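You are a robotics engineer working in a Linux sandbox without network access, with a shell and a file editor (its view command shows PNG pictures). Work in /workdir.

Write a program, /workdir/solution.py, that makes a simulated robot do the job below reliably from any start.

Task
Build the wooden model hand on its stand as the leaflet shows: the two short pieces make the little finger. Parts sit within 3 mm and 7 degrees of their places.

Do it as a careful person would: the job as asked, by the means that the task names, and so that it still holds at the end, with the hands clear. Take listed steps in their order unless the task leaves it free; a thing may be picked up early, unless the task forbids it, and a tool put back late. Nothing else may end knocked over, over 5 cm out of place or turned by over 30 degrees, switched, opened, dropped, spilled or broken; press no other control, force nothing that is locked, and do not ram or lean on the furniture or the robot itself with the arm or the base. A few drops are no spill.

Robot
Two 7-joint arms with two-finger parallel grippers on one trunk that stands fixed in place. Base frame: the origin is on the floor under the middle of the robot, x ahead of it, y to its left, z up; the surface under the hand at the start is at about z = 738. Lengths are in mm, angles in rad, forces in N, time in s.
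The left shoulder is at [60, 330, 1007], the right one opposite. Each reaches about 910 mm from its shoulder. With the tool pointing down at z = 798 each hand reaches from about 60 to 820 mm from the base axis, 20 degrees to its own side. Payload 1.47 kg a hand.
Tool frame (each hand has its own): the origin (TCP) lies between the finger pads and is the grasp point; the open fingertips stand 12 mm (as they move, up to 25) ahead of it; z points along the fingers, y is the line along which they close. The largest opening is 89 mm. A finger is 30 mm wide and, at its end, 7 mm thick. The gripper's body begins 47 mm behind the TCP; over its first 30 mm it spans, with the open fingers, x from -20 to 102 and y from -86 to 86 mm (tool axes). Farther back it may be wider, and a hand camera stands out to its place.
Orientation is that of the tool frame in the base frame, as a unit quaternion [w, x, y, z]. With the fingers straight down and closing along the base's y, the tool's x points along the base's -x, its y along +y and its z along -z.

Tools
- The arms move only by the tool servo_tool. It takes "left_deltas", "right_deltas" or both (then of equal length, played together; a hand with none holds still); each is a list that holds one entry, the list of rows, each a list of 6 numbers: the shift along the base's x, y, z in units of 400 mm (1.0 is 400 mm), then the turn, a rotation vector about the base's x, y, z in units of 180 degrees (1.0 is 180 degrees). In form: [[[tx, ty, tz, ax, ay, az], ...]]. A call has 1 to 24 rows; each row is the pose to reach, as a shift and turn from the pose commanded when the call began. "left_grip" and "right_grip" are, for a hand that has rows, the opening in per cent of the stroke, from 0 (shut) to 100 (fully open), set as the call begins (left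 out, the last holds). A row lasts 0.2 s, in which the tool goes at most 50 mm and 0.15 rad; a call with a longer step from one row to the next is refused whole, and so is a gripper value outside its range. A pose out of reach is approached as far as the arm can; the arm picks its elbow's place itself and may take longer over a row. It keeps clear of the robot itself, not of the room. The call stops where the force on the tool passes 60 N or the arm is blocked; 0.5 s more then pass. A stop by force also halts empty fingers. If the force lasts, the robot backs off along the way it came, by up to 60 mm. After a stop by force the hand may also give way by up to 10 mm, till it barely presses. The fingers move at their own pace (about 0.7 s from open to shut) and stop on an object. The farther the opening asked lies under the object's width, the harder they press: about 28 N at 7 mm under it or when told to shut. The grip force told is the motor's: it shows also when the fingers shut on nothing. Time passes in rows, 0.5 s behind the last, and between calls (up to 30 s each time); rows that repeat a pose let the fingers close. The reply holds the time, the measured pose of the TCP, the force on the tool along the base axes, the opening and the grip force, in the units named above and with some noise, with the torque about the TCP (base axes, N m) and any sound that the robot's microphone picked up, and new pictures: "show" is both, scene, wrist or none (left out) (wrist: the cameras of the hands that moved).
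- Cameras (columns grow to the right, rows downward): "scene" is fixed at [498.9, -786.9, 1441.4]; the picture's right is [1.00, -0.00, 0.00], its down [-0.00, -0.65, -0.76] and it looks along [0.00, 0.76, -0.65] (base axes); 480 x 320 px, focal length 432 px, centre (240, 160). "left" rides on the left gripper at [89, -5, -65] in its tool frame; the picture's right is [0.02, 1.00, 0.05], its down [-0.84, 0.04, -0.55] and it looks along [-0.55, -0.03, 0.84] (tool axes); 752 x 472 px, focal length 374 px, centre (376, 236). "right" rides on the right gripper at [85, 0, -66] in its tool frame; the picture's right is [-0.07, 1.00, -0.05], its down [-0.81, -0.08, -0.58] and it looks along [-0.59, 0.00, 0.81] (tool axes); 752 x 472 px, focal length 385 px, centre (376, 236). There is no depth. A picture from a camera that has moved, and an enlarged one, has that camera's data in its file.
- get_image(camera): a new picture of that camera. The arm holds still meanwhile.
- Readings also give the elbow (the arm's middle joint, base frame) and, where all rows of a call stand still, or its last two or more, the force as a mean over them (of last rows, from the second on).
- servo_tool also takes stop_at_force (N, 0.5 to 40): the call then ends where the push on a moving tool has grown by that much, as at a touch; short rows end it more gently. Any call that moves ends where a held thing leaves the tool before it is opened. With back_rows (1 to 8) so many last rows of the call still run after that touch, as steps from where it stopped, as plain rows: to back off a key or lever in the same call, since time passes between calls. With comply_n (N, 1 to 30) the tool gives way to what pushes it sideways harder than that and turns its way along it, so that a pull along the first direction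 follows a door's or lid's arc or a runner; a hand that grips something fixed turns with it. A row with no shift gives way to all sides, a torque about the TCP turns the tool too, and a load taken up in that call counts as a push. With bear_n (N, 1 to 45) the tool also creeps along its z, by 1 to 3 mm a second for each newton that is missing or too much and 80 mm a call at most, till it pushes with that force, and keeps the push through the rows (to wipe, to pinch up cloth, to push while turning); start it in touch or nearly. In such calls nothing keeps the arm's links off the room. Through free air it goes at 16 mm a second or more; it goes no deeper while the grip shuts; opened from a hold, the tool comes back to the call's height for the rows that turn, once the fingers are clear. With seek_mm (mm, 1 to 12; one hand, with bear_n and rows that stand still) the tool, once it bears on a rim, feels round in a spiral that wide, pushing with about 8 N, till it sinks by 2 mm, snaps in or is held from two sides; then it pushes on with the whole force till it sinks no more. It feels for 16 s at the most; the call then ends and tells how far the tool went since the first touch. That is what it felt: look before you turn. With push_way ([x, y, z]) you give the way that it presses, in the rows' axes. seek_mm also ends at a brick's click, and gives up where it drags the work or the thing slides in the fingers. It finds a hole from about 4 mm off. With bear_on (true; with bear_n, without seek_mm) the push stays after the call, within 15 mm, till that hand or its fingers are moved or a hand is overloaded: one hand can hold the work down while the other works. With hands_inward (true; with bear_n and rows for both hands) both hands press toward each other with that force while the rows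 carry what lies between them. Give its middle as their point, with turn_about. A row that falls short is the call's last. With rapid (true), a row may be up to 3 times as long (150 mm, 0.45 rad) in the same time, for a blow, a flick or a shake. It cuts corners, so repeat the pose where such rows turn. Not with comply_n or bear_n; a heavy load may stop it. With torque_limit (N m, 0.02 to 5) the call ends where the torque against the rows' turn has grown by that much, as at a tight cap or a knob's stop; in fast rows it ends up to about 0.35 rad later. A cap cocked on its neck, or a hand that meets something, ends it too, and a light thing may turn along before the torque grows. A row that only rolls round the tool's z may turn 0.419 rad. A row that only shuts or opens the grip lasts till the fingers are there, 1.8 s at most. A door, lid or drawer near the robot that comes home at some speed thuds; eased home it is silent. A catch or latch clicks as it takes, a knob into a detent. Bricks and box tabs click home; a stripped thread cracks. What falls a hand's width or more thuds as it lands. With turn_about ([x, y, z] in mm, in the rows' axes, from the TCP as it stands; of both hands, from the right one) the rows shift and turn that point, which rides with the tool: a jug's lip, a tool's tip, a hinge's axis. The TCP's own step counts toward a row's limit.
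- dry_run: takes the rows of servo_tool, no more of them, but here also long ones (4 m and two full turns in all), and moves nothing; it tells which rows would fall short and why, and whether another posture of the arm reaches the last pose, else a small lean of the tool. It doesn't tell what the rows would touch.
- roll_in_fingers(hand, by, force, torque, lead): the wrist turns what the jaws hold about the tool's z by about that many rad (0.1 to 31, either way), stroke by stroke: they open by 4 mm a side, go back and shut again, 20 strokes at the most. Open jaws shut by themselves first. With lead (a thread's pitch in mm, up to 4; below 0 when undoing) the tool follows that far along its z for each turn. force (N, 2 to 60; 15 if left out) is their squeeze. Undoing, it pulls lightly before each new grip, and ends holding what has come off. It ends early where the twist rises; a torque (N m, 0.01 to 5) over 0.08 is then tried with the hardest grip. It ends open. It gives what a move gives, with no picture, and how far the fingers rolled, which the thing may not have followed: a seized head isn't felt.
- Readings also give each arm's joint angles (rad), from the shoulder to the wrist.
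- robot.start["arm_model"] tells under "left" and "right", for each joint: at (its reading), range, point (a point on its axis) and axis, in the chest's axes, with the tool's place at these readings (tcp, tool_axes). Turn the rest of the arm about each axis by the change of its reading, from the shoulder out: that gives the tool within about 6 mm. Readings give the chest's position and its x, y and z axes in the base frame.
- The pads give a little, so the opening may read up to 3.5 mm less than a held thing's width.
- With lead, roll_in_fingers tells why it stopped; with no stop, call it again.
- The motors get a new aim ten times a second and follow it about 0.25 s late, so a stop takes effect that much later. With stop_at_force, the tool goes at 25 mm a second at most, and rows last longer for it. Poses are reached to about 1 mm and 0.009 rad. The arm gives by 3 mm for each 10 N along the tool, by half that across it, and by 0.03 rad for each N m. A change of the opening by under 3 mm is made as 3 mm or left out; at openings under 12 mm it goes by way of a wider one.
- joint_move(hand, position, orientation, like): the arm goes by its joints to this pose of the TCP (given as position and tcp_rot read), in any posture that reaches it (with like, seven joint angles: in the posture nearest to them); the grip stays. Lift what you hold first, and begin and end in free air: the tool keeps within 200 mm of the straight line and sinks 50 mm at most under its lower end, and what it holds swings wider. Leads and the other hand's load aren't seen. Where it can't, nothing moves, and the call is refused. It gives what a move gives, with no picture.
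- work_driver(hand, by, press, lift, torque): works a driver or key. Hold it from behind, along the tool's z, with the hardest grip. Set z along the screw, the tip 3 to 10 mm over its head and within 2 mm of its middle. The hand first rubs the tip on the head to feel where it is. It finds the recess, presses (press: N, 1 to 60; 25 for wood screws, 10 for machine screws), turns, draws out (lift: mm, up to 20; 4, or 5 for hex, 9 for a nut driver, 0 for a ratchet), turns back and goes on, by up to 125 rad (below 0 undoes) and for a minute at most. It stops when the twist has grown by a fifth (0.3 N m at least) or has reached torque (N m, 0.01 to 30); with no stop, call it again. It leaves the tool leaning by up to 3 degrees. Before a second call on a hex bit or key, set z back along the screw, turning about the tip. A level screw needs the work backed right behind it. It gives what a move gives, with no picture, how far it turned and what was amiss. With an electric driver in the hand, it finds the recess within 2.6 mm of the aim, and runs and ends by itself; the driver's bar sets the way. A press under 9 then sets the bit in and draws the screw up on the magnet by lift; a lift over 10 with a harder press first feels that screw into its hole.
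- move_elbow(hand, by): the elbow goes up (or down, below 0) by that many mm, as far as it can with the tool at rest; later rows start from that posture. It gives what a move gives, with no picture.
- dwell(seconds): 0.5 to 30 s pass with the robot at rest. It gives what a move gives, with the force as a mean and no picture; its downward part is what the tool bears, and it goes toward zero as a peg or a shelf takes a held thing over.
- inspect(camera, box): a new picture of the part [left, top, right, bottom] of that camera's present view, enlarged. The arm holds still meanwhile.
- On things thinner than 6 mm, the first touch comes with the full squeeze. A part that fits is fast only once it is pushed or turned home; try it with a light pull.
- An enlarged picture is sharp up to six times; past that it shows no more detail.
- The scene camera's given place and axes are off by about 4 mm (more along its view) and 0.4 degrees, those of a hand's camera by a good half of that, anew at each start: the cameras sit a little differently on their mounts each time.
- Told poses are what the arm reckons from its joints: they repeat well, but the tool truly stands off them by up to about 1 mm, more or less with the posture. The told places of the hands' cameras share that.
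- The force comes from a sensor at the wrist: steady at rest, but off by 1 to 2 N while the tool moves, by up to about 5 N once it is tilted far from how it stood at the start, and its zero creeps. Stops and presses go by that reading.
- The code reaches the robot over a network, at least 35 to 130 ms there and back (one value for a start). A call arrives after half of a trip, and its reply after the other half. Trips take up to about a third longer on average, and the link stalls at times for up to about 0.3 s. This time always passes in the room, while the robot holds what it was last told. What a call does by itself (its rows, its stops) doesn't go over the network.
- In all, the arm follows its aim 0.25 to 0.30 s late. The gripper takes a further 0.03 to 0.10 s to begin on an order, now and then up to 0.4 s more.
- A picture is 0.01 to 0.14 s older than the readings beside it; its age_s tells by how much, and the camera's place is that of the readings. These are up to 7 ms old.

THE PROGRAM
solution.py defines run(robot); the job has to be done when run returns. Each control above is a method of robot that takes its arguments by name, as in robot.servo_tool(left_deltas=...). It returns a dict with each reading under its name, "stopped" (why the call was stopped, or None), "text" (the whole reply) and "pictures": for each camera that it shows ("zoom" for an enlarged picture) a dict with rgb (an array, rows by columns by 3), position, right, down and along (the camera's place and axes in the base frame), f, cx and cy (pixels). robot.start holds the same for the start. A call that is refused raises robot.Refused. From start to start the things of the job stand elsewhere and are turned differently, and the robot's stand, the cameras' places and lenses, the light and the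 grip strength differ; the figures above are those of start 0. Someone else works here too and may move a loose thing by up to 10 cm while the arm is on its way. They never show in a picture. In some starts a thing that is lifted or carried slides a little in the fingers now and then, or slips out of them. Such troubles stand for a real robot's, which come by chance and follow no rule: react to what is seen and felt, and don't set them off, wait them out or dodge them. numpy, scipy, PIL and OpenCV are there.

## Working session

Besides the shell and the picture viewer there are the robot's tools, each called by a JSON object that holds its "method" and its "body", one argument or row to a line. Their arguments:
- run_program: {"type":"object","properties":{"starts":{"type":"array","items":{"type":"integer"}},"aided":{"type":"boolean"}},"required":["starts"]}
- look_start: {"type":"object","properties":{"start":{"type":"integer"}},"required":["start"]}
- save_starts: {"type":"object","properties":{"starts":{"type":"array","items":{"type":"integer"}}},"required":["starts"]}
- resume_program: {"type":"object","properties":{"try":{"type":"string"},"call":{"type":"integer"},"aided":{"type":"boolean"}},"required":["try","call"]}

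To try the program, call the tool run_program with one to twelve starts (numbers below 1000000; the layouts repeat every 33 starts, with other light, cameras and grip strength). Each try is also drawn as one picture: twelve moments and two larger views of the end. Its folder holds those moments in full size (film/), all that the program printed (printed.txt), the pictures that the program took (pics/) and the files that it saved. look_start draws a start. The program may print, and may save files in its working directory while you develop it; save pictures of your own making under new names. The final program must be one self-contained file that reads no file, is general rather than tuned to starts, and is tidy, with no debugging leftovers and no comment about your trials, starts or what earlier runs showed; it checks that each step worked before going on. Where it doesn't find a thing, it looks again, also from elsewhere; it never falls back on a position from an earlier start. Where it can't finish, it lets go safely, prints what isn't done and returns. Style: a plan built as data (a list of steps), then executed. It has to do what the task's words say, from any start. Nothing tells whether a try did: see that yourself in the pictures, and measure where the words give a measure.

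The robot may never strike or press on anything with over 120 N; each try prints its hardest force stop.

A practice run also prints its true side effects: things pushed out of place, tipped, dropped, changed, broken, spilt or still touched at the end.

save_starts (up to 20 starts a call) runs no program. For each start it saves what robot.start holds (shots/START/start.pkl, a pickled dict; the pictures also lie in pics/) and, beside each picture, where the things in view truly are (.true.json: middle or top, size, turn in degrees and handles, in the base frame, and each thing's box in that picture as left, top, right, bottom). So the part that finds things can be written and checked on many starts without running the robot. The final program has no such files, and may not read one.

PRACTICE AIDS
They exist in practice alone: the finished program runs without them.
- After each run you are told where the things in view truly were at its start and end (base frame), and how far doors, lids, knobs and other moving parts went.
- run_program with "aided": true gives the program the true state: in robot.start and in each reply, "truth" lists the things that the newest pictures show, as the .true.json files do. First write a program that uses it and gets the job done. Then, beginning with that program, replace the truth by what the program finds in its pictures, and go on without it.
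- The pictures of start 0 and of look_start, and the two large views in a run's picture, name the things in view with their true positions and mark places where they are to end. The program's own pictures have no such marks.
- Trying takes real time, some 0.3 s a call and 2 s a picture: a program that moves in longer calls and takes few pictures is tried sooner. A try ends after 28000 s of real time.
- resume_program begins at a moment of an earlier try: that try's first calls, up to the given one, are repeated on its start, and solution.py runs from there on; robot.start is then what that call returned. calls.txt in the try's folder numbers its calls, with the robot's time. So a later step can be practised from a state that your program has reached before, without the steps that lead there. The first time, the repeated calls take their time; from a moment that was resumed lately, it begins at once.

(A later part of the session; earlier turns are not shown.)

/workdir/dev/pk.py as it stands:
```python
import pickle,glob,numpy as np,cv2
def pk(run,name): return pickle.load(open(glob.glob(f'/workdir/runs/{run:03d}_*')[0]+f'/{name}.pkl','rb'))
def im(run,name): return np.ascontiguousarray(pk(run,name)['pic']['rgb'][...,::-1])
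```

```bash
cd /workdir && cat src/f_*.py src/g_*.py
```

```text
# ------------------------------------------------ grips, reaches and routes

HAND_MARGINS = np.array([0, 0, 0, 0, 2, 2, 2, 2, 6, 6, 8, 8, 10, 10, 10])
ARM_RADIUS = 70.0
AMPLE = 16.0
SPARE = 11.0
BACK_OFF = 80.0
LIFT = 80.0
LEVERS = np.array([600, 600, 450, 450, 280, 280, 110])

# A reach is the tool's pose at a place and three postures: those from which the loaded
# hand and the empty hand get there, and that at the place itself.
Place = namedtuple("Place", "cost pose up")
Reach = namedtuple("Reach", "cost place tool loaded empty there")
Move = namedtuple("Move", "cost part arm grip take give")


def padded(points, radius):
    return np.c_[points, np.full(len(points), radius)]


class Room:
    """What an arm has to keep clear of: the table, and points with a radius each."""

    def __init__(self, table, clouds):
        cloud = np.float32(np.vstack(clouds))
        self.table, self.points, self.radii = table, cloud[:, :3].T.copy(), cloud[:, 3].copy()
        self.coarse = cloud[np.unique(np.int64(cloud[:, :3] // 12) @ [1, 1000, 1000000], return_index=True)[1]].T

    def gap(self, pose, groups):
        """The least distance, up to AMPLE, from groups of boxes with margins that ride on a pose."""
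        local = np.float32(pose[:3, :3].T) @ (self.points - np.float32(pose[:3, 3:]))
        least = AMPLE
        for boxes, margins in groups:
            lowest = pose[2, 3] + (boxes * pose[2, :3]).min(1).sum(1)
            low, high = np.float32(boxes).transpose(1, 0, 2)[..., None]
            outside = np.maximum(low.min(0) - local, local - high.max(0)).max(0)
            near = outside < self.radii + AMPLE + np.max(margins)
            over = np.maximum(low - local[:, near], local[:, near] - high)
            gaps = np.linalg.norm(np.maximum(over, 0), axis=1) + np.minimum(over.max(1), 0)
            gaps = (gaps - self.radii[near]).min(1, initial=np.inf)
            least = min(least, np.min(np.minimum(gaps, lowest - self.table) - margins))
        return least

    def hand_gap(self, tool, opening):
        boxes = hand_boxes(opening)
        return self.gap(tool, [(boxes[:4], HAND_MARGINS[:4]), (boxes[4:], HAND_MARGINS[4:])])

    def arm_gap(self, arm, joints):
        bones = np.float32(arm.skeleton(joints)[3:])
        gaps = np.linalg.norm(self.coarse[:3] - bones[..., None], axis=1) - self.coarse[3]
        return gaps.min(initial=bones[:, 2].min() - self.table) - ARM_RADIUS

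    def postures(self, arm, tools):
        """The postures for those of the poses that are in reach and in free air."""
        for tool in tools:
            joints = arm.posture(tool) if self.hand_gap(tool, 40) >= AMPLE else None
            if joints is not None and self.arm_gap(arm, joints) >= AMPLE:
                yield joints

    def reach(self, arm, grip, place, least):
        """How the arm gets to a part at this place and away again with at least this gap, or None."""
        tool = place.pose @ grip.tool
        backed = [tool @ shift(-d * Z) for d in np.linspace(0, BACK_OFF, 4)]
        lifted = [nudged(tool, d * place.up) for d in np.linspace(0, LIFT, 4)]
        gap = AMPLE
        for poses, opening in ((backed, grip.width + SPARE), (lifted, grip.width - 1.2)):
            for pose in poses:
                gap = min(gap, self.hand_gap(pose, opening))
                if gap < least:
                    return None
        postures = []
        for pose in (lifted[-1], backed[-1], tool):
            postures.append(arm.posture(pose))
            if postures[-1] is None or self.arm_gap(arm, postures[-1]) < 5:
                return None
        if np.ptp(postures, axis=0)[:6].max() > 0.8:
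            return None
        return Reach(place.cost + arm.strain(tool) + max(0, 3 / gap - 0.4), place, tool, *postures)

    def best_reach(self, arm, grip, options, least, bound=np.inf):
        """The cheapest reach to one of the places that costs less than the bound, or None."""
        best, costs = None, rough_costs(arm, grip, options)
        for index in np.argsort(costs):
            if costs[index] >= bound:
                break
            reach = self.reach(arm, grip, options[index], max(least, 3 / (bound - costs[index] + 0.4)))
            if reach:
                best, bound = reach, reach.cost - 0.1
        return best

    def clearance(self, arm, joints, load):
        """The least gap of arm, hand and load, which is a box in the frame of the held part."""
        tool = arm.frames(joints)[0]
        gap = min(self.hand_gap(tool, arm.opening), self.arm_gap(arm, joints))
        return min(gap, self.gap(tool @ inverse(arm.grip.tool), [(load, 0)])) if arm.held else gap

    def route(self, arm, goal, load):
        """Postures that lead to the goal by free joint moves."""
        start = arm.joints
        ends = [(end, self.clearance(arm, end, load)) for end in (start, goal)]
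        stops = [start, goal]

        def clear(joints):
            needed = min(there - 1.5 + 0.08 * np.linalg.norm((joints - end) * LEVERS) for end, there in ends)
            return self.clearance(arm, joints, load) >= min(needed, AMPLE - 1)

        @functools.lru_cache
        def free(a, b):
            way = np.linspace(stops[a], stops[b], int(np.linalg.norm((stops[b] - stops[a]) * LEVERS) / 20) + 3)
            tcp = np.array([arm.frames(joints)[0][:3, 3] for joints in np.linspace(way[0], way[-1], 7)])
            bulge = np.linalg.norm(tcp - np.linspace(tcp[0], tcp[-1], 7), axis=1).max()
            sunk = tcp[[0, -1], 2].min() - tcp[:, 2].min()
            return bulge < 170 and sunk < 35 and all(map(clear, np.random.default_rng(0).permutation(way)))

        if free(0, 1):
            return [goal]
        stops += filter(clear, (arm.withdrawn(joints, self.table + height, pull) for joints in np.linspace(start, goal, 4)
                                for height in (120, 200, 290, 400) for pull in (0, 110, 220)))
        spaced = np.array(stops) * LEVERS
        lengths = np.linalg.norm(spaced[:, None] - spaced, axis=2) + 150
        while True:
            path, before = [1], dijkstra(lengths, indices=0, return_predecessors=True)[1]
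            if before[1] < 0:
                raise Setback(f"the {arm.name} arm has no free way")
            while path[0]:
                path.insert(0, before[path[0]])
            blocked = next((leg for leg in zip(path, path[1:]) if not free(*leg)), None)
            if not blocked:
                return [stops[index] for index in path[1:]]
            lengths[blocked] = lengths[blocked[::-1]] = np.inf


def pinches(width, low, high):
    """Grips on an upright stem that touch it between two heights."""
    tip = finger_reach(width)
    pad = lattice([-15, 0, -38], [15, 0, 0], 1) + tip * Z
    usual = itertools.product(np.radians([-20, 0, 20, 40, 60, 75, 90]), (4.5, 8, 11.5, 15, 18.5, 22))
    awkward = itertools.product(np.radians([-110, -90, -75, -60, -40, 110]), (4.5,))
    for pitch, overhang in (*usual, *awkward):
        tool = turn(-pitch * Y) @ turn(np.pi * X)
        across, _, heights = carry(tool, pad).T
        line = np.abs(across - across.max() + overhang) < 0.6
        tool = shift([overhang - across.max(), 0, low - heights[line].min()]) @ tool
        length = min(np.ptp(heights[line]), high - low)
        x, _, z = carry(inverse(tool), (low + length / 2) * Z)
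        inset = min(15 - abs(x), tip - z + 4)
        if length > 5:
            weakness = (max(0, 20 - length) / 9) ** 2 + (max(0, 13 - inset) / 7) ** 2
            yield Grip(0.5 * pitch ** 2 + weakness, tool, width)


@functools.lru_cache
def grips_on(kind, scale):
    if kind in PIECES:
        top = HEIGHT[kind] - (PEG_LENGTH if "joint" in kind else 2) - 1
        return [grip for share in (0.38, 0.27, 0.58)
                for grip in pinches(*scale * np.array([2 * RADIUS[kind], share * HEIGHT[kind], top]))]
    peg_foot = shift(scale * SEATS["middle"][:3, 3])
    grips = [Grip(cost, spin @ tool, width) for cost, tool, width in pinches(*scale * np.array([32, 37, 60]))
             for spin in spins(2)]
    grips += [Grip(cost + 3, peg_foot @ spin @ tool, width)
              for cost, tool, width in pinches(*scale * np.array([5.8, 2.5, 10.2])) for spin in spins(12)]
    itself = Room(-np.inf, [padded(scale * SKIN[kind], 0)])
    return [grip for grip in grips if itself.hand_gap(grip.tool, grip.width + SPARE) > 1.2]


def places(kind, pose, preference=0.0):
    """The poses that a part cannot be told apart in; the pose itself is preferred by so much."""
    up = pose[:3, 2] if pose[2, 2] > 0.7 else Z
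    if kind in PIECES and abs(pose[2, 2]) < 0.7:
        return [Place(0, pose @ turn(heading(pose[2]) * Z) @ spin, up) for spin in spins(2)]
    return [Place(preference * (1 - spin[0, 0]), pose @ spin, up) for spin in spins(24 if kind in PIECES else 1)]


def rough_costs(arm, grip, options):
    return arm.strain(np.array([place.pose for place in options]) @ grip.tool) + [place.cost for place in options]


class Access:
    """How each hand, with each grip, gets to a part at one of some places; worked out as needed."""

    def __init__(self, rooms, part, grips, options, least):
        self.rooms, self.part, self.options, self.least = rooms, part, options, least
        self.holds = list(itertools.product(rooms, grips))
        self.costs = np.array([grip.cost / 2 + rough_costs(arm, grip, options).min() + 0.25 for arm, grip in self.holds])
        self.reaches = {}

    def work_out(self, index):
        arm, grip = self.holds[index]
        reach = self.reaches[index] = self.rooms[arm].best_reach(arm, grip, self.options, self.least)
        self.costs[index] = grip.cost / 2 + reach.cost if reach else np.inf

    def move_to(self, goal):
        """About the cheapest way for one hand to bring the part from here to the goal, or None."""
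        while True:
            costs = self.costs + goal.costs
            index = costs.argmin()
            if np.isinf(costs[index]):
                return None
            if index in self.reaches and index in goal.reaches:
                return Move(costs[index], self.part, *self.holds[index], self.reaches[index], goal.reaches[index])
            (goal if index in self.reaches else self).work_out(index)

    def possible(self):
        return bool(self.move_to(self))
# ----------------------------------------------- looking and moving about

EYE_HEIGHT = 1200.0
MAST = padded(np.linspace([-30, 0, 700], [-30, 0, 1700], 25), 60)
FIXED = np.full(6, 1e-4)

# Where the cameras go to look over the table and what they aim at, from its middle.
TOUR = [((-270, 260), (-190, 200)), ((-130, 200), (-30, 110)), ((110, 170), (120, 90)), ((150, 0), (150, 0)),
        ((-150, 0), (-40, 0)), ((-290, 60), (-240, 50)), ((-270, -150), (-190, -110)),
        ((-130, -200), (-20, -110)), ((130, -200), (130, -110))]
TOUR_SHIFTS = [(0, 0), (40, -90), (-40, 90), (70, 30), (-60, -50)]


class Bench:
    """Both arms, the cameras, and what is known of the things on the table."""

    def __init__(self, robot):
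        self.link = Link(robot)
        self.arms = {name: Arm(self.link, name) for name in ("left", "right")}
        self.lenses = robot.start["pictures"]
        self.optics = Optics()
        for camera, picture in self.lenses.items():
            self.optics.balance(camera, picture["rgb"])
        backdrop = Survey(3 * list(itertools.starmap(self.view, self.lenses.items())), TABLE_GUESS).backdrop()
        self.fixtures = np.vstack([MAST, backdrop[backdrop[:, 2] > TABLE_GUESS + 150]])
        self.table = EYE_HEIGHT - 160
        self.clutter = np.zeros((0, 4))
        self.stand = self.hand = None
        self.loose, self.spots, self.mistakes = [], [], []
        self.shifts = itertools.cycle(TOUR_SHIFTS)
        eye, along = camera_pose(self.lenses["scene"])[:3, [3, 2]].T
        self.middle = (eye + along * (860 - eye[2]) / along[2])[:2] + [40, 0]
        self.parks = {}
        self.cameras = list(self.arms)

    @property
    def scale(self):
        return self.optics.scale

    def other(self, arm):
        return next(other for other in self.arms.values() if other is not arm)

    def parts(self):
        return [part for part in (self.stand, self.hand, *self.loose) if part]

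    def view(self, camera, picture, point=None):
        """The picture as a view, in which the arms hide what they stand in front of."""
        view = View(picture, camera, self.optics)
        depth = np.inf if point is None else view.project(point)[1]
        for arm in self.arms.values():
            for hull, margin in arm.hulls():
                if view.project(hull)[1].min() - margin < depth + 10:
                    view.paint(view.hidden, hull, margin)
            if arm.held and point is None:
                view.hidden |= view.cover(arm.held.solids(self.scale), 4)
        return view

    def picture(self, camera):
        picture = self.link.call("get_image", camera=camera)["pictures"][camera]
        self.optics.balance(camera, picture["rgb"])
        return self.view(camera, picture)

    def close_up(self, camera, point, radius):
        """An enlarged view of what lies around a point, in a list that is empty if it is out of sight."""
        lens, arm = self.lenses[camera], self.arms.get(camera)
        local = carry(inverse(arm.pose @ arm.mount if arm else camera_pose(lens)), point)
        size = np.array(lens["rgb"].shape[1::-1])
        pixel = [lens["cx"], lens["cy"]] + lens["f"] * local[:2] / local[2]
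        if local[2] < 40 or np.any(pixel < 0) or np.any(pixel > size):
            return []
        half = size / 2 * np.clip(2 * radius * lens["f"] / local[2] / size[1], 1 / 6, 0.95)
        pixel = np.clip(pixel, half, size - half)
        box = [round(v) for v in (*pixel - half, *pixel + half)]
        return [self.view(camera, self.link.call("inspect", camera=camera, box=box)["pictures"]["zoom"], point)]

    def close_ups(self, point, radius, arm=None):
        """Enlarged views from all cameras; places count as the camera of this arm sees them."""
        views = [view for camera in self.cameras for view in self.close_up(camera, point, radius)]
        for view in views:
            view.doubt = 0.2 if arm and view.camera == arm.name else 1.5
        return views

    def room(self, arm, without=None, others=None, clouds=()):
        """What the arm must keep clear of; the other arm counts as parked, or in these postures."""
        other = self.other(arm)
        clouds = [self.clutter, self.fixtures, padded(other.shoulder + np.outer(range(0, 300, 50), -Z), 80), *clouds]
        clouds += [padded(part.points(SKIN, self.scale), 0) for part in self.parts() if part is not without]
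        for joints in others or [self.parks.get(other, other.joints)]:
            hand = carry(other.frames(joints)[0], [[0, 0, 20], [0, 0, -50], [0, 0, -130], [85, 0, -90]])
            clouds += [padded(other.skeleton(joints), 80), padded(hand, 80)]
        return Room(self.table, clouds)

    def travel(self, arm, joints):
        """Brings the arm to a posture on a free way."""
        move, rotvec = between(arm.pose, arm.frames(joints)[0])
        if np.linalg.norm(move) < 3 and np.linalg.norm(rotvec) < 0.03:
            return
        room = self.room(arm, others=[self.other(arm).joints])
        for posture in room.route(arm, joints, arm.held and self.scale * BOX[arm.held.kind]):
            arm.swing(posture)

    def visit(self, arm, joints):
        """Travels with one arm while the other one watches from its parking place."""
        self.travel(self.other(arm), self.parks[self.other(arm)])
        self.travel(arm, joints)

    def visited(self, arm, tools):
        """Visits one of these poses, if it can; tells if the arm got there."""
        for joints in itertools.islice(self.room(arm).postures(arm, tools), 2):
            with contextlib.suppress(Setback):
                self.visit(arm, joints)
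                return True
        return False

    def park(self):
        for arm, joints in self.parks.items():
            self.travel(arm, joints)

    def aim_parks(self, target):
        """Parks the hands at the sides, looking at the target and, if possible, out of the scene's way."""
        beam = padded(np.linspace(self.lenses["scene"]["position"], target + 60 * Z, 40), 70)
        for arm in self.arms.values():
            tools = [tool for x, y in ((430, 470), (340, 470), (400, 380), (360, 300))
                     for tool in arm.lookouts(np.array([x, 30 + y * arm.side, EYE_HEIGHT]), target)]
            options = (joints for clouds in ([beam], [])
                       for joints in self.room(arm, clouds=clouds).postures(arm, tools))
            self.parks[arm] = next(options, self.parks.get(arm, arm.joints))

    def watch(self, arm, point, others=None):
        """Sends an idle arm to look at a point from across the palm; tells if it got there."""
        x, y = (self.hand or self.stand).pose[:3, :2].T
        y = y * np.sign(y @ (arm.shoulder - point))
        tools = (arm.aimed(point + length * unit(side * y + skew * x + rise * Z), point, roll)
                 for skew in (0, 0.5, -0.5, 1, -1) for side in (1, -1) for rise in (0.5, 0.9)
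                 for length in (280, 360) for roll in (0, 1.2, -1.2, 2.4, -2.4))
        for joints in itertools.islice(self.room(arm, others=others).postures(arm, tools), 3):
            with contextlib.suppress(Setback):
                self.travel(arm, joints)
                return True
        return False

    def tour(self):
        """Whole pictures of the table from many sides; each tour goes by other places."""
        middle = np.clip(self.middle, [520, -200], [620, 330])
        if not self.stand:
            for arm in self.arms.values():
                arm.slide(nudged(arm.pose, max(0, EYE_HEIGHT - 95 - arm.pose[2, 3]) * Z), 40)
                arm.set_opening(14)
            self.aim_parks(np.r_[middle, TABLE_GUESS])
        middle = middle + next(self.shifts)
        self.park()
        views = [self.picture(name) for name in self.arms]
        for eye, target in sorted(TOUR, key=lambda stop: middle[1] + stop[0][1] <= 0):
            arm = self.arms["left" if middle[1] + eye[1] > 0 else "right"]
            if self.visited(arm, arm.lookouts(np.r_[middle + eye, EYE_HEIGHT], np.r_[middle + target, TABLE_GUESS])):
                views.append(self.picture(arm.name))
        return views

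    def near_views(self, arm, point):
        """Views of the stand from close by, with the hand turned three ways."""
        outward = turn(heading(point - arm.shoulder) * Z)
        views = []
        for yaw, pitches in ((1.3, (0, 0.4, 0.8)), (0, (1.2, 1.4)), (-1.3, (0, 0.4, 0.8))):
            if self.visited(arm, (shift(point) @ outward @ turn(-pitch * Y) @ turn(yaw * Z) @ turn(np.pi * X)
                                  @ shift(-carry(arm.mount, length * (Z - 0.12 * Y)))
                                  for length in (230, 300, 400) for pitch in pitches)):
                views += self.close_up(arm.name, point, 70)
        return views

    def calibrate(self, views):
        """Measures the table's height, the kit's size and the cameras' seats on the stand."""
        survey = Survey(views, table_height(views, TABLE_GUESS))
        stand = survey.find_large("stand", survey.stand_places())
        spread, unknown = [20, 20, 6, 1e-4, 1e-4, 0.5], ("scale", "left", "right")
        fit([stand], views, spread, (7, 6, 5, 4, 3, 3, 2, 2), calibrate=unknown)
        self.table = stand.pose[2, 3]
        self.clutter = Survey(views, self.table).clutter()
        middle = stand.middle(self.scale)
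        self.aim_parks(middle)
        views = views + [view for arm in self.arms.values() for view in self.near_views(arm, middle)]
        fit([stand], views, spread, (5, 4, 3, 2, 2, 1.5, 1.5), calibrate=unknown)
        if stand.support < 0.45 or abs(self.scale - 1) > 0.15:
            self.optics.reset()
            raise Setback("the stand could not be measured")
        self.stand = stand

    def calibrate_scene(self):
        """Takes the fixed camera into use if its true direction can be found from the parts."""
        views = self.close_up("scene", self.stand.middle(self.scale), 130)
        parts = [part.copy() for part in self.parts()[:2]]
        for tilt in sorted(lattice([-2, -2], [2, 2], 1) * 0.008, key=np.linalg.norm) if views else ():
            self.optics.trim["scene"] = np.r_[0, 0, 0, tilt, 0]
            fit(parts, views, FIXED, (12, 9, 7, 5, 3, 2, 1.5), calibrate=["scene"])
            if max(part.support for part in parts) > 0.55:
                self.cameras.append("scene")
                return
        self.optics.trim["scene"] = np.zeros(6)

    def find_tenon(self):
        """Turns the stand's pose to where its tenon fits the close-ups best."""
        views = self.close_ups(carry(self.stand.pose, 45 * Z), 45)
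        tries = [Part("stand", self.stand.pose @ spin) for spin in spins(16)[:8]]
        for part in tries:
            fit([part], views, UPRIGHT, (3, 2, 1.5, 1), self.loose)
        self.stand = max(tries, key=lambda part: part.support)

    def find_stand(self):
        """Looks over the table and finds the stand and what is built on it; returns the survey."""
        views = self.tour()
        if not self.stand:
            self.calibrate(views)
        survey = Survey(views, self.table)
        self.stand = survey.find_large("stand", survey.stand_places())
        if survey.wood_at(carry(self.stand.pose, lattice([-4, -4, 76], [4, 4, 104], 4))).mean() > 0.4:
            wrist, built = self.scale * SEATS["wrist"][2, 3], self.hand.built if self.hand else ()
            self.hand = survey.find_large("palm", [self.stand.pose[:2, 3]], wrist, built)
            self.stand.pose = self.hand.pose @ shift(-wrist * Z)
            survey.accept(self.hand)
        else:
            self.hand = None
        survey.accept(self.stand)
        self.aim_parks(self.stand.middle(self.scale))
        self.park()
        return survey

    def find_loose(self, survey, wanted):
        """Finds the wanted parts on the table, and all else that is in the way."""
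        self.loose = []
        if "palm" in wanted:
            self.loose.append(survey.find_large("palm", survey.bulks(survey.wood[..., 2:16].mean(2))))
            survey.accept(self.loose[0])
        self.loose += survey.find_pieces([kind for kind in wanted if kind in PIECES], self.close_ups, self.mistakes)
        self.clutter, self.spots = survey.clutter(), survey.free_spots()
        if "scene" not in self.cameras:
            self.calibrate_scene()
        if not self.hand:
            self.find_tenon()

    def wood_shares(self, part, views):
        """For each view that shows the part's place, how much of it looks like wood."""
        shares = []
        for view in views:
            pixels = view.project(part.points(INSIDE, self.scale))[0]
            seen = view.read(view.hidden, pixels, 1) == 0
            if seen.mean() > 0.6:
                shares.append(np.mean((view.read(view.warmth, pixels[seen]) > 0.05)
                                      | (view.read(view.light, pixels[seen]) > 240)))
        return shares

    def check_unmoved(self):
        """Makes sure that the hands' cameras show wood wherever a part should be."""
        views = [self.picture(name) for name in self.arms]
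        for part in self.parts():
            if max(self.wood_shares(part, views), default=1) < 0.4:
                raise Setback(f"the {part.kind} is no longer where it was")
```

```bash
cd /workdir && cat src/h_*.py; cat dev/lib.py dev/trace.py dev/ed.py dev/sum.py dev/fn.sh
```

```text
# ---------------------------------------------------------------- building

ACTIONS_PER_STEP = 30
REPEATS = 3
ELBOW_ROOM = 150.0
SEEN, SURE = 0.35, 0.68

# How far a part may be from where it is believed to be: shifts, then turns, in its own axes.
STEADY = np.array([0.2, 0.2, 0.2, 0.005, 0.005, 0.005])
SLID = np.array([4, 0.2, 4, 0.005, 0.1, 0.005])
RELEASED = np.array([4, 4, 4, 0.02, 0.02, 0.02])
MOUNTED = np.array([4, 4, 2, 0.01, 0.01, 0.05])


def aligned(part, seat, keyed):
    """The part's pose on the seat that needs the least turning."""
    if keyed:
        return seat if part.pose[:3, 0] @ seat[:3, 0] > 0 else seat @ turn(np.pi * Z)
    axis, upright = part.pose[:3, 2], seat[:3, 2]
    return nudged(part.pose, seat[:3, 3] - part.pose[:3, 3], unit(np.cross(axis, upright)) * angle(axis, upright))


def misfit(pose, goal, up):
    """How far a pose lies beside the goal, above it and turned from it."""
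    move, rotvec = between(goal, pose)
    return np.linalg.norm(np.cross(move, up)), move @ up, np.linalg.norm(rotvec)


def far_apart(pose, planned, leeway=1.0):
    move, rotvec = between(pose, planned)
    return np.linalg.norm(move) > 5 * leeway or np.linalg.norm(rotvec) > 0.12 * leeway


class Builder(Bench):
    """Carries out the steps of the plan."""

    def undone(self):
        names = [step.name for step in (PLAN[0], *self.hand.built)] if self.hand else []
        return [step for step in PLAN if step.name not in names]

    def loaded_arm(self):
        return next((arm for arm in self.arms.values() if arm.held), None)

    def execute(self):
        """Works on the first step that is not done; after a setback, it takes stock anew."""
        actions, setbacks, stale = Counter(), Counter(), True
        while self.undone():
            step, arm = self.undone()[0], self.loaded_arm()
            actions[step.name] += 1
            if actions[step.name] > ACTIONS_PER_STEP or max(setbacks.values(), default=0) > REPEATS:
                return
            try:
                if stale:
                    self.take_stock(step)
                    stale = False
                elif arm:
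                    self.deliver(arm, step)
                else:
                    self.pick(self.choose(step))
                if not self.undone():
                    self.review()
            except Setback as setback:
                print(f"{step.name}: {setback}")
                setbacks[step.name, str(setback)] += 1
                stale = True

    def take_stock(self, step):
        """Finds out where everything is, and what of the hand is built."""
        survey = self.find_stand()
        if self.hand and step.kind in PIECES:
            self.review()
            piece = self.locate(Part(step.kind, self.hand.seat(step, self.scale)))
            if piece.support > SURE and self.sits(piece, step):
                self.hand.built.append(step)
            self.park()
        wanted = [other.kind for other in self.undone()]
        if self.loaded_arm():
            wanted.remove(self.loaded_arm().held.kind)
        self.find_loose(survey, wanted)

    def access(self, part, options, least, *clouds):
        rooms = {arm: self.room(arm, part, clouds=clouds) for arm in self.arms.values()}
        return Access(rooms, part, grips_on(part.kind, self.scale), options, least)

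    def source(self, part, *clouds):
        return self.access(part, places(part.kind, part.pose), 1.5, *clouds)

    def shut_in(self, pose):
        """The loose pieces that a hand built in this pose would keep the fingers from."""
        for part in self.loose:
            if part.kind in PIECES and distance(pose, part.pose) < ELBOW_ROOM:
                last = max(index for index, step in enumerate(PLAN) if step.kind == part.kind)
                hand = padded(Part("palm", pose, PLAN[1:last]).points(SKIN, self.scale), 3)
                if not self.source(part, hand).possible():
                    yield part

    def goal(self, part, step):
        """Where the step's part may be put. The hand's camera sees most from the free side."""
        seat = (self.hand or self.stand).seat(step, self.scale)
        if self.hand:
            options = places(step.kind, seat, 0.0 if step.kind == "thumb" else 0.4)
        else:
            options = [Place(0.5 + 0.5 * pose[:2, 0] @ unit(pose[:2, 3]) + 5 * len(list(self.shut_in(pose))), pose, Z)
                       for pose in (seat, seat @ turn(np.pi * Z))]
        return self.access(part, options, 0.8)

    def table_places(self, part, poses):
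        """The free places on the table at which the part has room in one of these poses."""
        room = self.room(self.arms["left"], part)
        for spot, pose in itertools.product(self.spots, poses):
            if room.gap(shift(spot + 12 * Z) @ pose, [(self.scale * BOX[part.kind], 0)]) > 8:
                yield self.access(part, places(part.kind, shift(spot) @ pose), 2.0)

    def rests(self, part, goal):
        """Places on the table from which the part can go on to the goal, or else out of the way."""
        standing = None
        for rest in self.table_places(part, spins(1 if part.kind in PIECES else 6)):
            if rest.move_to(goal) if goal else distance(rest.options[0].pose, self.stand.pose) > ELBOW_ROOM:
                standing = standing or rest
                yield rest
        if standing and not part.upright:
            lying = self.table_places(part, lying_poses(part.kind, self.scale, 6))
            yield from (rest for rest in lying if rest.move_to(standing))

    def onward(self, parts, step):
        """The best move for one of these parts: to the step's seat, else to a handier place; or None."""
        goal = self.goal(parts[0], step)
        sources = list(filter(Access.possible, map(self.source, parts)))
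        moves = list(filter(None, (source.move_to(goal) for source in sources)))
        detours = (source.move_to(rest) for source in sources for rest in self.rests(source.part, goal))
        return min(moves, key=lambda move: move.cost) if moves else first(detours)

    def choose(self, step):
        """Plans the step's next move; a piece that is in the way is set aside first."""
        parts = [part for part in self.loose if part.kind == step.kind]
        if not parts:
            raise Setback(f"no {step.kind} is in sight")
        awkward = [part for part in parts if not part.upright or part.pose[2, 3] > self.table + 40]
        groups = (awkward, [part for part in parts if part not in awkward])
        move = first(self.onward(group, step) for group in groups if group)
        if move:
            in_the_way = () if self.hand else self.shut_in(move.give.place.pose)
        else:
            in_the_way = [other for other in self.loose if any(0 < distance(other.pose, part.pose) < 80 for part in parts)]
        move = first(source.move_to(rest) for source in map(self.source, in_the_way)
                     for rest in self.rests(source.part, None)) or move
        if not move:
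            raise Setback(f"no grip on the {step.kind} is in reach")
        return move

    def identify(self, arm, part):
        """Measures a loose part from close by, and makes sure that it is of its kind."""
        views = self.close_ups(part.middle(self.scale), 15 + 0.6 * HEIGHT[part.kind], arm)
        around = [other for other in self.parts() if other is not part]
        fit([part], views, freedom(part), (8, 6, 4, 2.5, 1.5, 1), around)
        rivals = [Part(kind, part.pose) for kind in PIECES if part.kind in PIECES]
        if not part.upright:
            rivals = [Part(rival.kind, part.pose @ shift(self.scale * HEIGHT[part.kind] / 2 * Z) @ turn(flip * X)
                           @ shift(-self.scale * HEIGHT[rival.kind] / 2 * Z)) for rival in rivals for flip in (0, np.pi)]
        for rival in rivals:
            fit([rival], views, freedom(rival), (4, 2, 1, 1), around)
        best = max([part, *rivals], key=lambda rival: rival.support)
        if best.support < SEEN or best.kind != part.kind:
            self.mistakes.append(part)
            raise Setback(f"what was taken for the {part.kind} does not look like it from close by")
        part.pose = best.pose

    def pick(self, move):
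        """Takes the part and lifts it, unless it turns out to lie elsewhere than planned."""
        _, part, arm, grip, take, _ = move
        part.pose = take.place.pose
        arm.set_opening(grip.width + SPARE)
        self.visit(arm, take.empty)
        self.check_unmoved()
        self.identify(arm, part)
        if far_apart(part.pose, take.place.pose):
            return
        hover = arm.pose
        try:
            arm.slide(part.pose @ grip.tool @ shift((10 - BACK_OFF) * Z))
            if arm.slide(part.pose @ grip.tool, 5, force=8):
                raise Setback(f"the hand met something on its way to the {part.kind}")
            views = self.close_up(arm.name, part.middle(self.scale), 15 + 0.6 * HEIGHT[part.kind])
            seen = part.copy()
            fit([seen], views, freedom(part), around=[other for other in self.parts() if other is not part])
            if seen.evidence < -10 and seen.support < 0.2:
                raise Setback(f"the {part.kind} is not between the fingers")
            aside = carry(inverse(arm.pose), (seen if seen.support > SEEN else part).middle(self.scale))[1]
            if abs(aside) > 0.7 and part.kind in PIECES:
                arm.slide(arm.pose @ shift(np.clip(aside, -4, 4) * Y))
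            arm.set_opening(0)
            if not -4.5 < arm.opening - grip.width < 2:
                arm.set_opening(grip.width + SPARE)
                raise Setback(f"the fingers did not close on the {part.kind}")
        except Setback:
            arm.slide(hover)
            raise
        self.loose.remove(part)
        arm.hold(seen if seen.support > SURE else part, grip.width)
        arm.servo([(height * take.place.up, np.zeros(3)) for height in (2, 5, 9, 14, 22, 35, 50, 65, LIFT)])

    def deliver(self, arm, step):
        """Puts the held part on its seat, or else on the table."""
        room = self.room(arm)
        goal = self.goal(arm.held, step) if arm.held.kind == step.kind else None
        for access in filter(None, itertools.chain([goal], self.rests(arm.held, goal))):
            reach = room.best_reach(arm, arm.grip, access.options, 0.1)
            if reach:
                self.put(arm, reach, step if access is goal else None)
                return
        self.let_go(arm)
        raise Setback("another grip is needed")

    def measure(self, arm, parts, point, radius):
        """Copies of the held part and its base, fitted to close-ups; the part may have slid."""
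        views = self.close_ups(point, radius, arm)
        around = [part for part in self.parts() if part not in parts]

        def fitted(spread, slid=0, swung=0):
            tries = [part.copy() for part in parts]
            tries[0].pose = nudged(tries[0].pose, -slid * Z, swung * arm.pose[:3, 1], carry(arm.pose, 12 * Z))
            fit(tries, views, [spread, MOUNTED][:len(parts)], (7, 5, 3.5, 2.5, 1.5, 1, 1), around)
            return tries

        steady = fitted(STEADY)
        if steady[0].support > SURE + 0.08:
            return steady
        slid = max((fitted(SLID, *start) for start in itertools.product((0, 8, 16), (0, 0.3, -0.3))),
                   key=lambda tries: tries[0].evidence)
        better = slid[0].support > max(steady[0].support + 0.06, 0.55) and slid[0].evidence > steady[0].evidence
        return slid if better else steady

    def sight(self, arm, reach, step, closely=False):
        """Measures the held part against what it goes onto; returns the pose that it is to reach."""
        held, base = arm.held, self.hand or self.stand
        parts = [held, base] if step else [held]
        low, high = reach.place.pose[:3, 3], held.middle(self.scale)
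        point, radius = (low + high) / 2, 30 + np.linalg.norm(high - low) / 2
        found = self.measure(arm, parts, point, radius)
        unsure = min(part.support for part in found) < SURE or far_apart(found[0].pose, held.pose, 0.3)
        if (closely or unsure and found[-1].support > 0.2) and self.watch(self.other(arm), low + 20 * Z, reach[3:]):
            found = self.measure(arm, parts, point, radius)
        if step and found[1].support < SEEN:
            raise Setback(f"the {base.kind} is no longer where it was")
        if found[0].support < SEEN:
            return None
        for part, fitted in zip(parts, found):
            part.pose = fitted.pose
        arm.hold(held, arm.grip.width)
        return aligned(held, base.seat(step, self.scale) if step else reach.place.pose, held.kind not in PIECES)

    def put(self, arm, reach, step):
        """Sets the held part on the step's seat or on the table, unless the reach has to be planned anew."""
        held, up = arm.held, reach.place.up
        pin = self.scale * (0 if not step else PEG_LENGTH if self.hand else TENON_LENGTH)
        self.visit(arm, reach.loaded)
        goal = self.sight(arm, reach, step)
        if goal is None:
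            self.let_go(arm)
            raise Setback(f"the {held.kind} cannot be made out in the fingers")
        if far_apart(goal @ arm.grip.tool, reach.tool):
            return
        try:
            arm.slide(nudged(goal, (LIFT - 8) * up) @ arm.grip.tool)
            goal = self.set_down(arm, reach, step, goal, pin)
        except Setback:
            arm.slide(nudged(arm.pose, (LIFT - misfit(held.pose, goal, up)[1]) * up), 10)
            raise
        arm.held = None
        arm.set_opening(arm.grip.width + SPARE)
        arm.servo([(-back * arm.pose[:3, 2], np.zeros(3)) for back in (3, 8, 16, 28, 42, 60, BACK_OFF)])
        part = self.locate(Part(held.kind, goal), arm) if step else Part(held.kind, goal)
        if step and part.support < SEEN:
            raise Setback(f"the {held.kind} is not on its seat")
        if not (step and self.sits(part, step)):
            self.loose.append(part)
        elif self.hand:
            self.hand.built.append(step)
        else:
            self.hand = part

    def set_down(self, arm, reach, step, goal, pin):
        """Lines the held part up just over its pin and presses it home; returns where it is then."""
        up, stuck = reach.place.up, False
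        for count in range(6):
            if arm.slide(nudged(goal, (pin + 4) * up) @ arm.grip.tool, 5, force=7) and not stuck:
                arm.slide(nudged(arm.pose, 10 * up), 5)
            goal = self.sight(arm, reach, step, stuck)
            if goal is None or far_apart(goal @ arm.grip.tool, reach.tool, 2):
                break
            aside, above, turned = misfit(arm.held.pose, goal, up)
            if aside < 1.0 + 0.3 * count and turned < 0.03 + 0.01 * count and above < pin + 9:
                if self.press_home(arm, goal, up, pin):
                    return goal
                stuck = True
        raise Setback(f"the {arm.held.kind} does not go onto its place")
< truncated lines 297-311 >
...=8, seek_mm=3, push_way=(-up).tolist())
        if 1.5 < gap() < pin - 3:
            arm.slide(nudged(arm.pose, -(gap() + 6) * up), 2, force=12)
        return gap() < 2.5

    def locate(self, part, arm=None):
        """A copy of a part that should be on the stand or the hand, fitted to close-ups."""
        base = self.hand or self.stand

        def fitted():
            found = [part.copy(), base.copy()]
            views = self.close_ups(part.pose[:3, 3], 20 + HEIGHT[part.kind], arm)
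            fit(found, views, [RELEASED, MOUNTED], (4, 2.5, 1.5, 1, 1), set(self.parts()) - {base})
            return found

        found = fitted()
        unsure = found[0].support < SURE or far_apart(found[0].pose, part.pose, 0.5)
        if arm and unsure and self.watch(self.other(arm), part.middle(self.scale), [arm.joints]):
            found = fitted()
        if found[1].support > SEEN:
            base.pose = found[1].pose
        return found[0]

    def sits(self, part, step):
        seat = (self.hand or self.stand).seat(step, self.scale)
        move, rotvec = between(part.pose, aligned(part, seat, False))
        return np.linalg.norm(move) < 3 and np.linalg.norm(rotvec) < np.radians(7)

    def let_go(self, arm):
        """Lowers the held part onto a free spot till it touches, and opens the fingers."""
        lowest = arm.held.points(SKIN, self.scale)[:, 2].min()
        self.visited(arm, (nudged(arm.pose, spot + 70 * Z - [*arm.pose[:2, 3], lowest], yaw * Z)
                           for spot in self.spots for yaw in (0, 0.8, -0.8)))
        arm.slide(nudged(arm.pose, (self.table - arm.pose[2, 3]) * Z), 5, force=4)
        arm.held = None
        arm.set_opening(arm.grip.width + SPARE)
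        arm.slide(arm.pose @ shift(-40 * Z), 10)
        arm.slide(nudged(arm.pose, LIFT * Z))

    def review(self):
        """With the hands clear, strikes from the built pieces those whose places show empty."""
        self.park()
        point = carry(self.hand.pose, 100 * Z)
        for arm in sorted(self.arms.values(), key=lambda arm: -arm.side * point[1]):
            if not arm.held and self.watch(arm, point):
                views = self.close_up(arm.name, point, 95)
                self.hand.built = [step for step in self.hand.built if max(self.wood_shares(
                    Part(step.kind, self.hand.seat(step, self.scale)), views), default=1) > 0.4]
                return

    def leave(self):
        """Lets go of anything still held, and takes the hands away."""
        try:
            if self.loaded_arm():
                self.let_go(self.loaded_arm())
            self.park()
        except Setback as setback:
            print(setback)


def run(robot):
    builder = Builder(robot)
    builder.execute()
    builder.leave()
    undone = [step.name for step in builder.undone()]
    print("Not done: " + ", ".join(undone) if undone else "The hand is built.")
import glob,sys,time
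sys.path.insert(0,'/workdir/dev')
for f in sorted(glob.glob('/workdir/src/[a-y]_*.py')): exec(compile(open(f).read(),f,'exec'))
from pk import *; from sheet import sheet; from tab import load
np.set_printoptions(precision=2,suppress=True,linewidth=170)
KIND={'wrist stand':'stand','wooden palm':'palm','thick thumb':'thumb','long finger joint':'long joint','short finger joint':'short joint','long fingertip':'long tip','short fingertip':'short tip'}
def true_part(t):
    P=shift([*t['centre'][:2],t['foot_top_z'][0]])@turn(Z*np.radians(t['yaw']))
    if 'palm' in t['name']: P=P@shift(X*7.9*t['size'][2]/95)
    return Part(KIND[t['name']],P)
def overlay(v,parts,around=(),k=1):
    o=cv2.resize(np.ascontiguousarray(v.rgb[...,::-1]),None,fx=k,fy=k,interpolation=cv2.INTER_CUBIC)
    for p in parts:
        e=v.edges(p,v.surroundings(p,[*parts,*around]),1.2)
        if e is None: continue
        for (x,y),g,r,t in zip(v.project(e.points)[0],e.gap,e.grain,e.trust):
            cv2.circle(o,(int(((x+.5)*k-.5)*16),int(((y+.5)*k-.5)*16)),14,((255,60,0) if t>.5 else (255,255,0)) if t and abs(g)<0.4+0.8*r else (0,0,255),-1,cv2.LINE_AA,4)
    return o
class _R: pass
def survey_data(L):
    S=pickle.load(open(glob.glob(f'/workdir/runs/01[1-4]_start{132+L}/survey.pkl')[0],'rb'))
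    r=_R(); r.start={**S[0][2],'pictures':{n:p for n,p,_ in S[:3]}}
    link=Link(r); arms={n:Arm(link,n) for n in('left','right')}; op=Optics(); views=[]; T={}
    for n,p,rd in S:
        link.readings=rd; op.balance(n,p['rgb']); v=View(p,n,op)
        for a in arms.values():
            for h,m in a.hulls(): v.paint(v.hidden,h,m)
        views.append(v)
        for t in rd.get('truth') or []:
            if 'centre' in t: T[(t['name'],round(t['centre'][0]/15),round(t['centre'][1]/15))]=t
    U=[]
    for t in T.values():
        if not any(u['name']==t['name'] and np.linalg.norm(np.subtract(u['centre'],t['centre']))<12 for u in U): U.append(t)
    return views,U,arms
def crops(views,parts,r=70,size=150,around=()):
    out=[]
    for v in views:
        px,d=v.project(parts[0].middle(v.optics.scale)); h=r*v.f/d; k=size/2/h
        if d<20 or k>8: out.append(np.zeros((size,size,3),np.uint8)); continue
        o=overlay(v,parts,around,k); hid=cv2.resize(v.hidden,o.shape[1::-1])>0; o[hid]=o[hid]//2+np.uint8([60,0,60])
        out.append(cv2.warpAffine(o,np.float32([[1,0,size/2-px[0]*k],[0,1,size/2-px[1]*k]]),(size,size)))
    return out
STEP={s.name:s for s in PLAN}
class Rec:
    def __init__(s,run):
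        s.dir=sorted(glob.glob(f'/workdir/runs/{run}' if '_' in str(run) else f'/workdir/runs/*_start{run}'))[-1]; s.start,s.recs,s.V=pickle.load(open(s.dir+'/rec.pkl','rb'))
    def at(s,n,who=None): return [r for r in s.recs if r['n']==n and (r['who']==who if who else r['who'] not in('state','tour'))]
    def optics(s,r): op=Optics(); op.scale=r['optics'][0]; op.trim={k:v.copy() for k,v in r['optics'][1].items()}; return op
    def view(s,n,op):
        d=s.V[n]; op.gains[d['camera']]=d['gain']; T=d['told']
        v=View(dict(rgb=cv2.imdecode(d['jpg'],1),position=T[:3,3],right=T[:3,0],down=T[:3,1],along=T[:3,2],f=d['f'],cx=d['middle'][0]+.5,cy=d['middle'][1]+.5),d['camera'],op)
        v.hidden=cv2.imdecode(d['hidden'],0); v.doubt=d['doubt']; return v
    def part(s,t):
        if not t: return None
        p=Part(t[0],t[1].copy(),[STEP[n] for n in t[2]]); p.support=t[3]; return p
    def builder(s,r):
        rb=_R(); rb.start={**s.start,'pictures':{n:{**p,'rgb':np.zeros(p['rgb'].shape[:2]+(3,),np.uint8)} for n,p in s.start['pictures'].items()}}
        b=Builder(rb); b.link.readings=r['readings']; b.optics=s.optics(r); b.fixtures=r.get('fixtures',b.fixtures); b.table,b.clutter,b.spots=r['table'],r['clutter'],r['spots']
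        b.stand,b.hand,b.loose=s.part(r['stand']),s.part(r['hand']),[s.part(p) for p in r['loose']]; b.parks={b.arms[n]:j for n,j in r['parks'].items()}
        for n,(p,g) in r['held'].items(): b.arms[n].held,b.arms[n].grip=s.part(p),Grip(*g)
        return b
def shade(v,o): h=cv2.resize(v.hidden,o.shape[1::-1])>0; o[h]=o[h]//2+np.uint8([60,0,60]); return o
def world(L):
    R=Rec.__new__(Rec); R.start,r=pickle.load(open(f'/workdir/dev/worlds/{L}.pkl','rb')); return R.builder(r)
def plan_view(b,size=250):
    im=np.zeros((400,520,3),np.uint8); at=lambda p:(int((620-p[1])/2.4),int((1100-p[0])/2.4))
    for p in b.clutter[np.argsort(b.clutter[:,2])]:
        h=p[2]-b.table
        if p[3]<40: cv2.circle(im,at(p),1,(120,120,120) if p[3]>10 else (255,120,0) if p[3]==2 else (0,int(max(0,255-1.6*h)),255),-1)
    for q in b.parts():
        for p in q.points(SKIN,b.scale)[::3]: cv2.circle(im,at(p),1,(255,255,255),-1)
    for p in b.spots: cv2.circle(im,at(p),5,(0,255,0),2)
    return im


# ---- dev tracing (not part of the final program)
import pickle as _pk, time as _tm, traceback as _tb
np.set_printoptions(precision=2, suppress=True, linewidth=200)
_run, _fit, _B, _REC, _TRUE, _N = run, fit, [], [], {}, [0]
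def _wrap(cls, name, after=None, before=None):
    f = getattr(cls, name)
    def g(self, *a, **k):
        if before: before(self, *a, **k)
        r = f(self, *a, **k)
        if after: after(self, r, *a, **k)
        return r
    setattr(cls, name, g)
def _p(*a): print(f"[{_N[0]} t{_B[0].link.readings['time']:.0f} c{_tm.process_time():.0f}]", *a, flush=True)
def _called(self, r, control, **k):
    _N[0] += 1
    if r.get('stopped'): _p('  STOP', control, k.get('stop_at_force'), r['stopped'])
    if k.get('seek_mm'): _p('  SEEK', [l for l in r['text'].split('\n') if ':' not in l[:25]])
    for l in r['text'].split('\n'):
        if 'sound' in l or 'heard' in l: _p('  SOUND', l)
_wrap(Link, 'call', _called)
_call = Link.call
def _call2(self, control, **k):
    try: return _call(self, control, **k)
    except Setback as e:
        _p('  REFUSED', e, *([k['hand'], self.readings[k['hand'] + '_position'], self.readings[k['hand'] + '_joint angles'], np.array(k['position']), np.array(k['like'])] if control == 'joint_move' else [])); raise
Link.call = _call2
_wrap(Bench, '__init__', lambda s, r, *a: _B.append(s))
def _viewed(s, v, camera, picture, point=None):
    v.n = _N[0]; v.gain = s.optics.gains[camera].copy()
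_wrap(Bench, 'view', _viewed)
def _pack(v): return dict(camera=v.camera, n=v.n, told=v.told, f=v.f, middle=v.middle, jpg=cv2.imencode('.png' if _N[0] < 0 else '.jpg', v.rgb, [1, 98, 7, 0x111111])[1], hidden=cv2.imencode('.png', v.hidden)[1], gain=v.gain, doubt=v.doubt)
_SEENV = {}
def fit(parts, views, spread=UPRIGHT, reaches=(6, 4, 2.5, 1.5, 1), around=(), calibrate=()):
    import sys
    if not views: return _p('  NO VIEWS')
    who = sys._getframe(1).f_code.co_name
    if who == 'fitted': who = 'sight' if reaches[0] == 7 else 'sits'
    pp = lambda ps: [(p.kind, p.pose.copy(), [s.name for s in p.built], p.support) for p in ps]
    before = pp(parts); op = views[0].optics; o0 = (op.scale, {k: v.copy() for k, v in op.trim.items()})
    _fit(parts, views, spread, reaches, around, calibrate)
    for v in views:
        if v.n not in _SEENV: _SEENV[v.n] = _pack(v)
    if who == 'match': return
    _REC.append(dict(n=_N[0], who=who, before=before, after=pp(parts), around=pp([p for p in around if p not in parts]), views=[v.n for v in views], slack=[v.slack for v in views], spread=spread, reaches=reaches, calibrate=calibrate, optics=o0))
    if who == 'find_tenon' or who == 'identify' and reaches[0] < 8 and parts[0].support < .6: return
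    if who == 'sight' and spread[0] is not STEADY: who = 'slid'
    if who == 'slid' and parts[0].support < .55: return
    _p(' ', who, ''.join(v.camera[0] for v in views), *[f"{p.kind} {p.support:.2f} e{p.evidence:.0f} d{between(b[1], p.pose)[0].round(1)} r{np.degrees(between(b[1], p.pose)[1]).round(1)}" for p, b in zip(parts, before)], *([round(op.scale, 3), op.trim['scene'] * [1, 1, 1, 1e3, 1e3, 1e3]] if calibrate == ['scene'] else []))
def _state(s):
    pp = lambda p: p and (p.kind, p.pose.copy(), [t.name for t in p.built], p.support)
    return dict(n=_N[0], who='state', readings={k: v for k, v in s.link.readings.items() if k != 'pictures'}, table=s.table, clutter=np.float32(s.clutter), fixtures=s.fixtures, spots=s.spots, stand=pp(s.stand), hand=pp(s.hand), loose=[pp(p) for p in s.loose],
                parks={a.name: j for a, j in s.parks.items()}, optics=(s.scale, {k: v.copy() for k, v in s.optics.trim.items()}), held={a.name: (pp(a.held), tuple(a.grip)) for a in s.arms.values() if a.held})
_wrap(Bench, 'tour', lambda s, r: _REC.append(dict(n=_N[0], who='tour', views=[v.n for v in r])) or [_SEENV.setdefault(v.n, _pack(v)) for v in r])
_wrap(Bench, 'watch', lambda s, r, arm, *a: _p('  watch', arm.name, r, arm.pose[:3, 3].round()))
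_wrap(Bench, 'find_loose', lambda s, r, sv, w: _p('SURVEY table %.1f' % s.table, *[f"\n     {p.kind} {p.middle(s.scale).round()} up {p.pose[2,2]:.1f} yaw {np.degrees(heading(p.pose[:, 0])):.0f} m{p.merit:.2f} s{p.support:.2f}" for p in s.parts()]))
def _gr(t): return f"tcp{t[:3,3].round(1)} z{t[:3,2].round(2)}"
_wrap(Builder, 'choose', lambda s, m, step: _p('CHOOSE', step.name, m.arm.name, m.part.pose[:3, 3].round(), f"cost {m.grip.cost:.1f}+{m.take.cost:.1f}+{m.give.cost:.1f}", _gr(m.grip.tool), 'to', m.give.tool[:3, 3].round()), lambda s, step: _REC.append(_state(s)))
_wrap(Builder, 'deliver', None, lambda s, arm, step: _REC.append(_state(s)))
_wrap(Builder, 'put', None, lambda s, arm, reach, step=None: _p(' PUT', step and step.name, f"open {arm.opening - arm.grip.width:.1f} cost {reach.cost:.1f}", _gr(reach.tool), 'x', reach.tool[:3, 0].round(1)))
_wrap(Builder, 'press_home', lambda s, r, arm, goal, up, pin: _p('  home', np.array(misfit(arm.held.pose, goal, up)), s.link.readings[arm.name + '_ft_force']), lambda s, arm, goal, up, pin: _p('  above', np.array(misfit(arm.held.pose, goal, up)), s.link.readings[arm.name + '_ft_force']))
def run(robot):
    try:
        _run(robot)
    except Exception:
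        print('CRASH', _tb.format_exc())
    _p('END')
    start = {**robot.start, 'pictures': {n: {**p, 'rgb': np.zeros(p['rgb'].shape[:2] + (0,))} for n, p in robot.start['pictures'].items()}}
    _pk.dump((start, _REC, _SEENV), open('rec.pkl', 'wb'))
    print('\n' * 3000)
def sub(p,*pairs):
    import glob
    p=glob.glob('/workdir/src/'+p+'_*.py')[0] if len(p)==1 else p; s=open(p).read()
    for a,b in pairs:
        if isinstance(a,tuple): i=s.index(a[0]); s=s[:i]+b+s[s.index(a[1],i) if a[1] else len(s):]
        else: assert s.count(a)==1,(p,a,s.count(a)); s=s.replace(a,b)
    open(p,'w').write(s)
# sum.py RUN : one short report per try of that run number
import sys,glob,re,shutil,numpy as np
for d in sorted(sum((glob.glob(f'/workdir/runs/{int(a):03d}_*') for a in sys.argv[1:]),[])):
    shutil.rmtree(d+'/pics',ignore_errors=True)
    L=[l.rstrip() for l in open(d+'/printed.txt') if l.strip()]
    def sup(who,i=0):
        seen={}
        for l in L:
            if f'   {who} ' in l:
                v=re.findall(r' (\d\.\d\d) e-?\d+ d\[',l); n=int(l[1:].split()[0])
                if len(v)>i: seen[n]=max(seen.get(n,0),float(v[i]))
        n=min(seen,key=seen.get,default=0); return f'{seen.get(n,0):.2f}@{n}'
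    sv=[float(m) for l in L for m in re.findall(r' m(\d\.\d\d) s',l) if 'stand' not in l and 'palm' not in l]
    print('==',d.split('/')[-1],L[-1],L[-2][:60],'| surveys',sum('SURVEY' in l for l in L),'merit',min(sv,default=0),'id',sup('identify'),'pick',sup('pick'),'held',sup('sight'),'base',sup('sight',1),'sits',sup('sits'),'rests',sum('PUT None' in l for l in L),'watch',sum(' watch ' in l for l in L))
    ev=[l for l in L[:-2] if not l.startswith(('[','     ')) or re.search('STOP|SEEK|SOUND|REFUSED',l)]
    for l in ev[:9]: print('    ',re.sub('the force on the tool changed.*','force',re.sub('SEEK.*','SEEK',l))[:130])
    if len(ev)>9: print('     ...',len(ev),ev[-1][:200])
s () 
{ 
    grep -v '^$' runs/$1/printed.txt | awk -v a=$2 -v b=$3 '{n=substr($1,2)+0; if(substr($1,1,1)=="[") c=n; if(c>=a&&c<=b) print}' | grep -v identify | cut -c1-175
}
```

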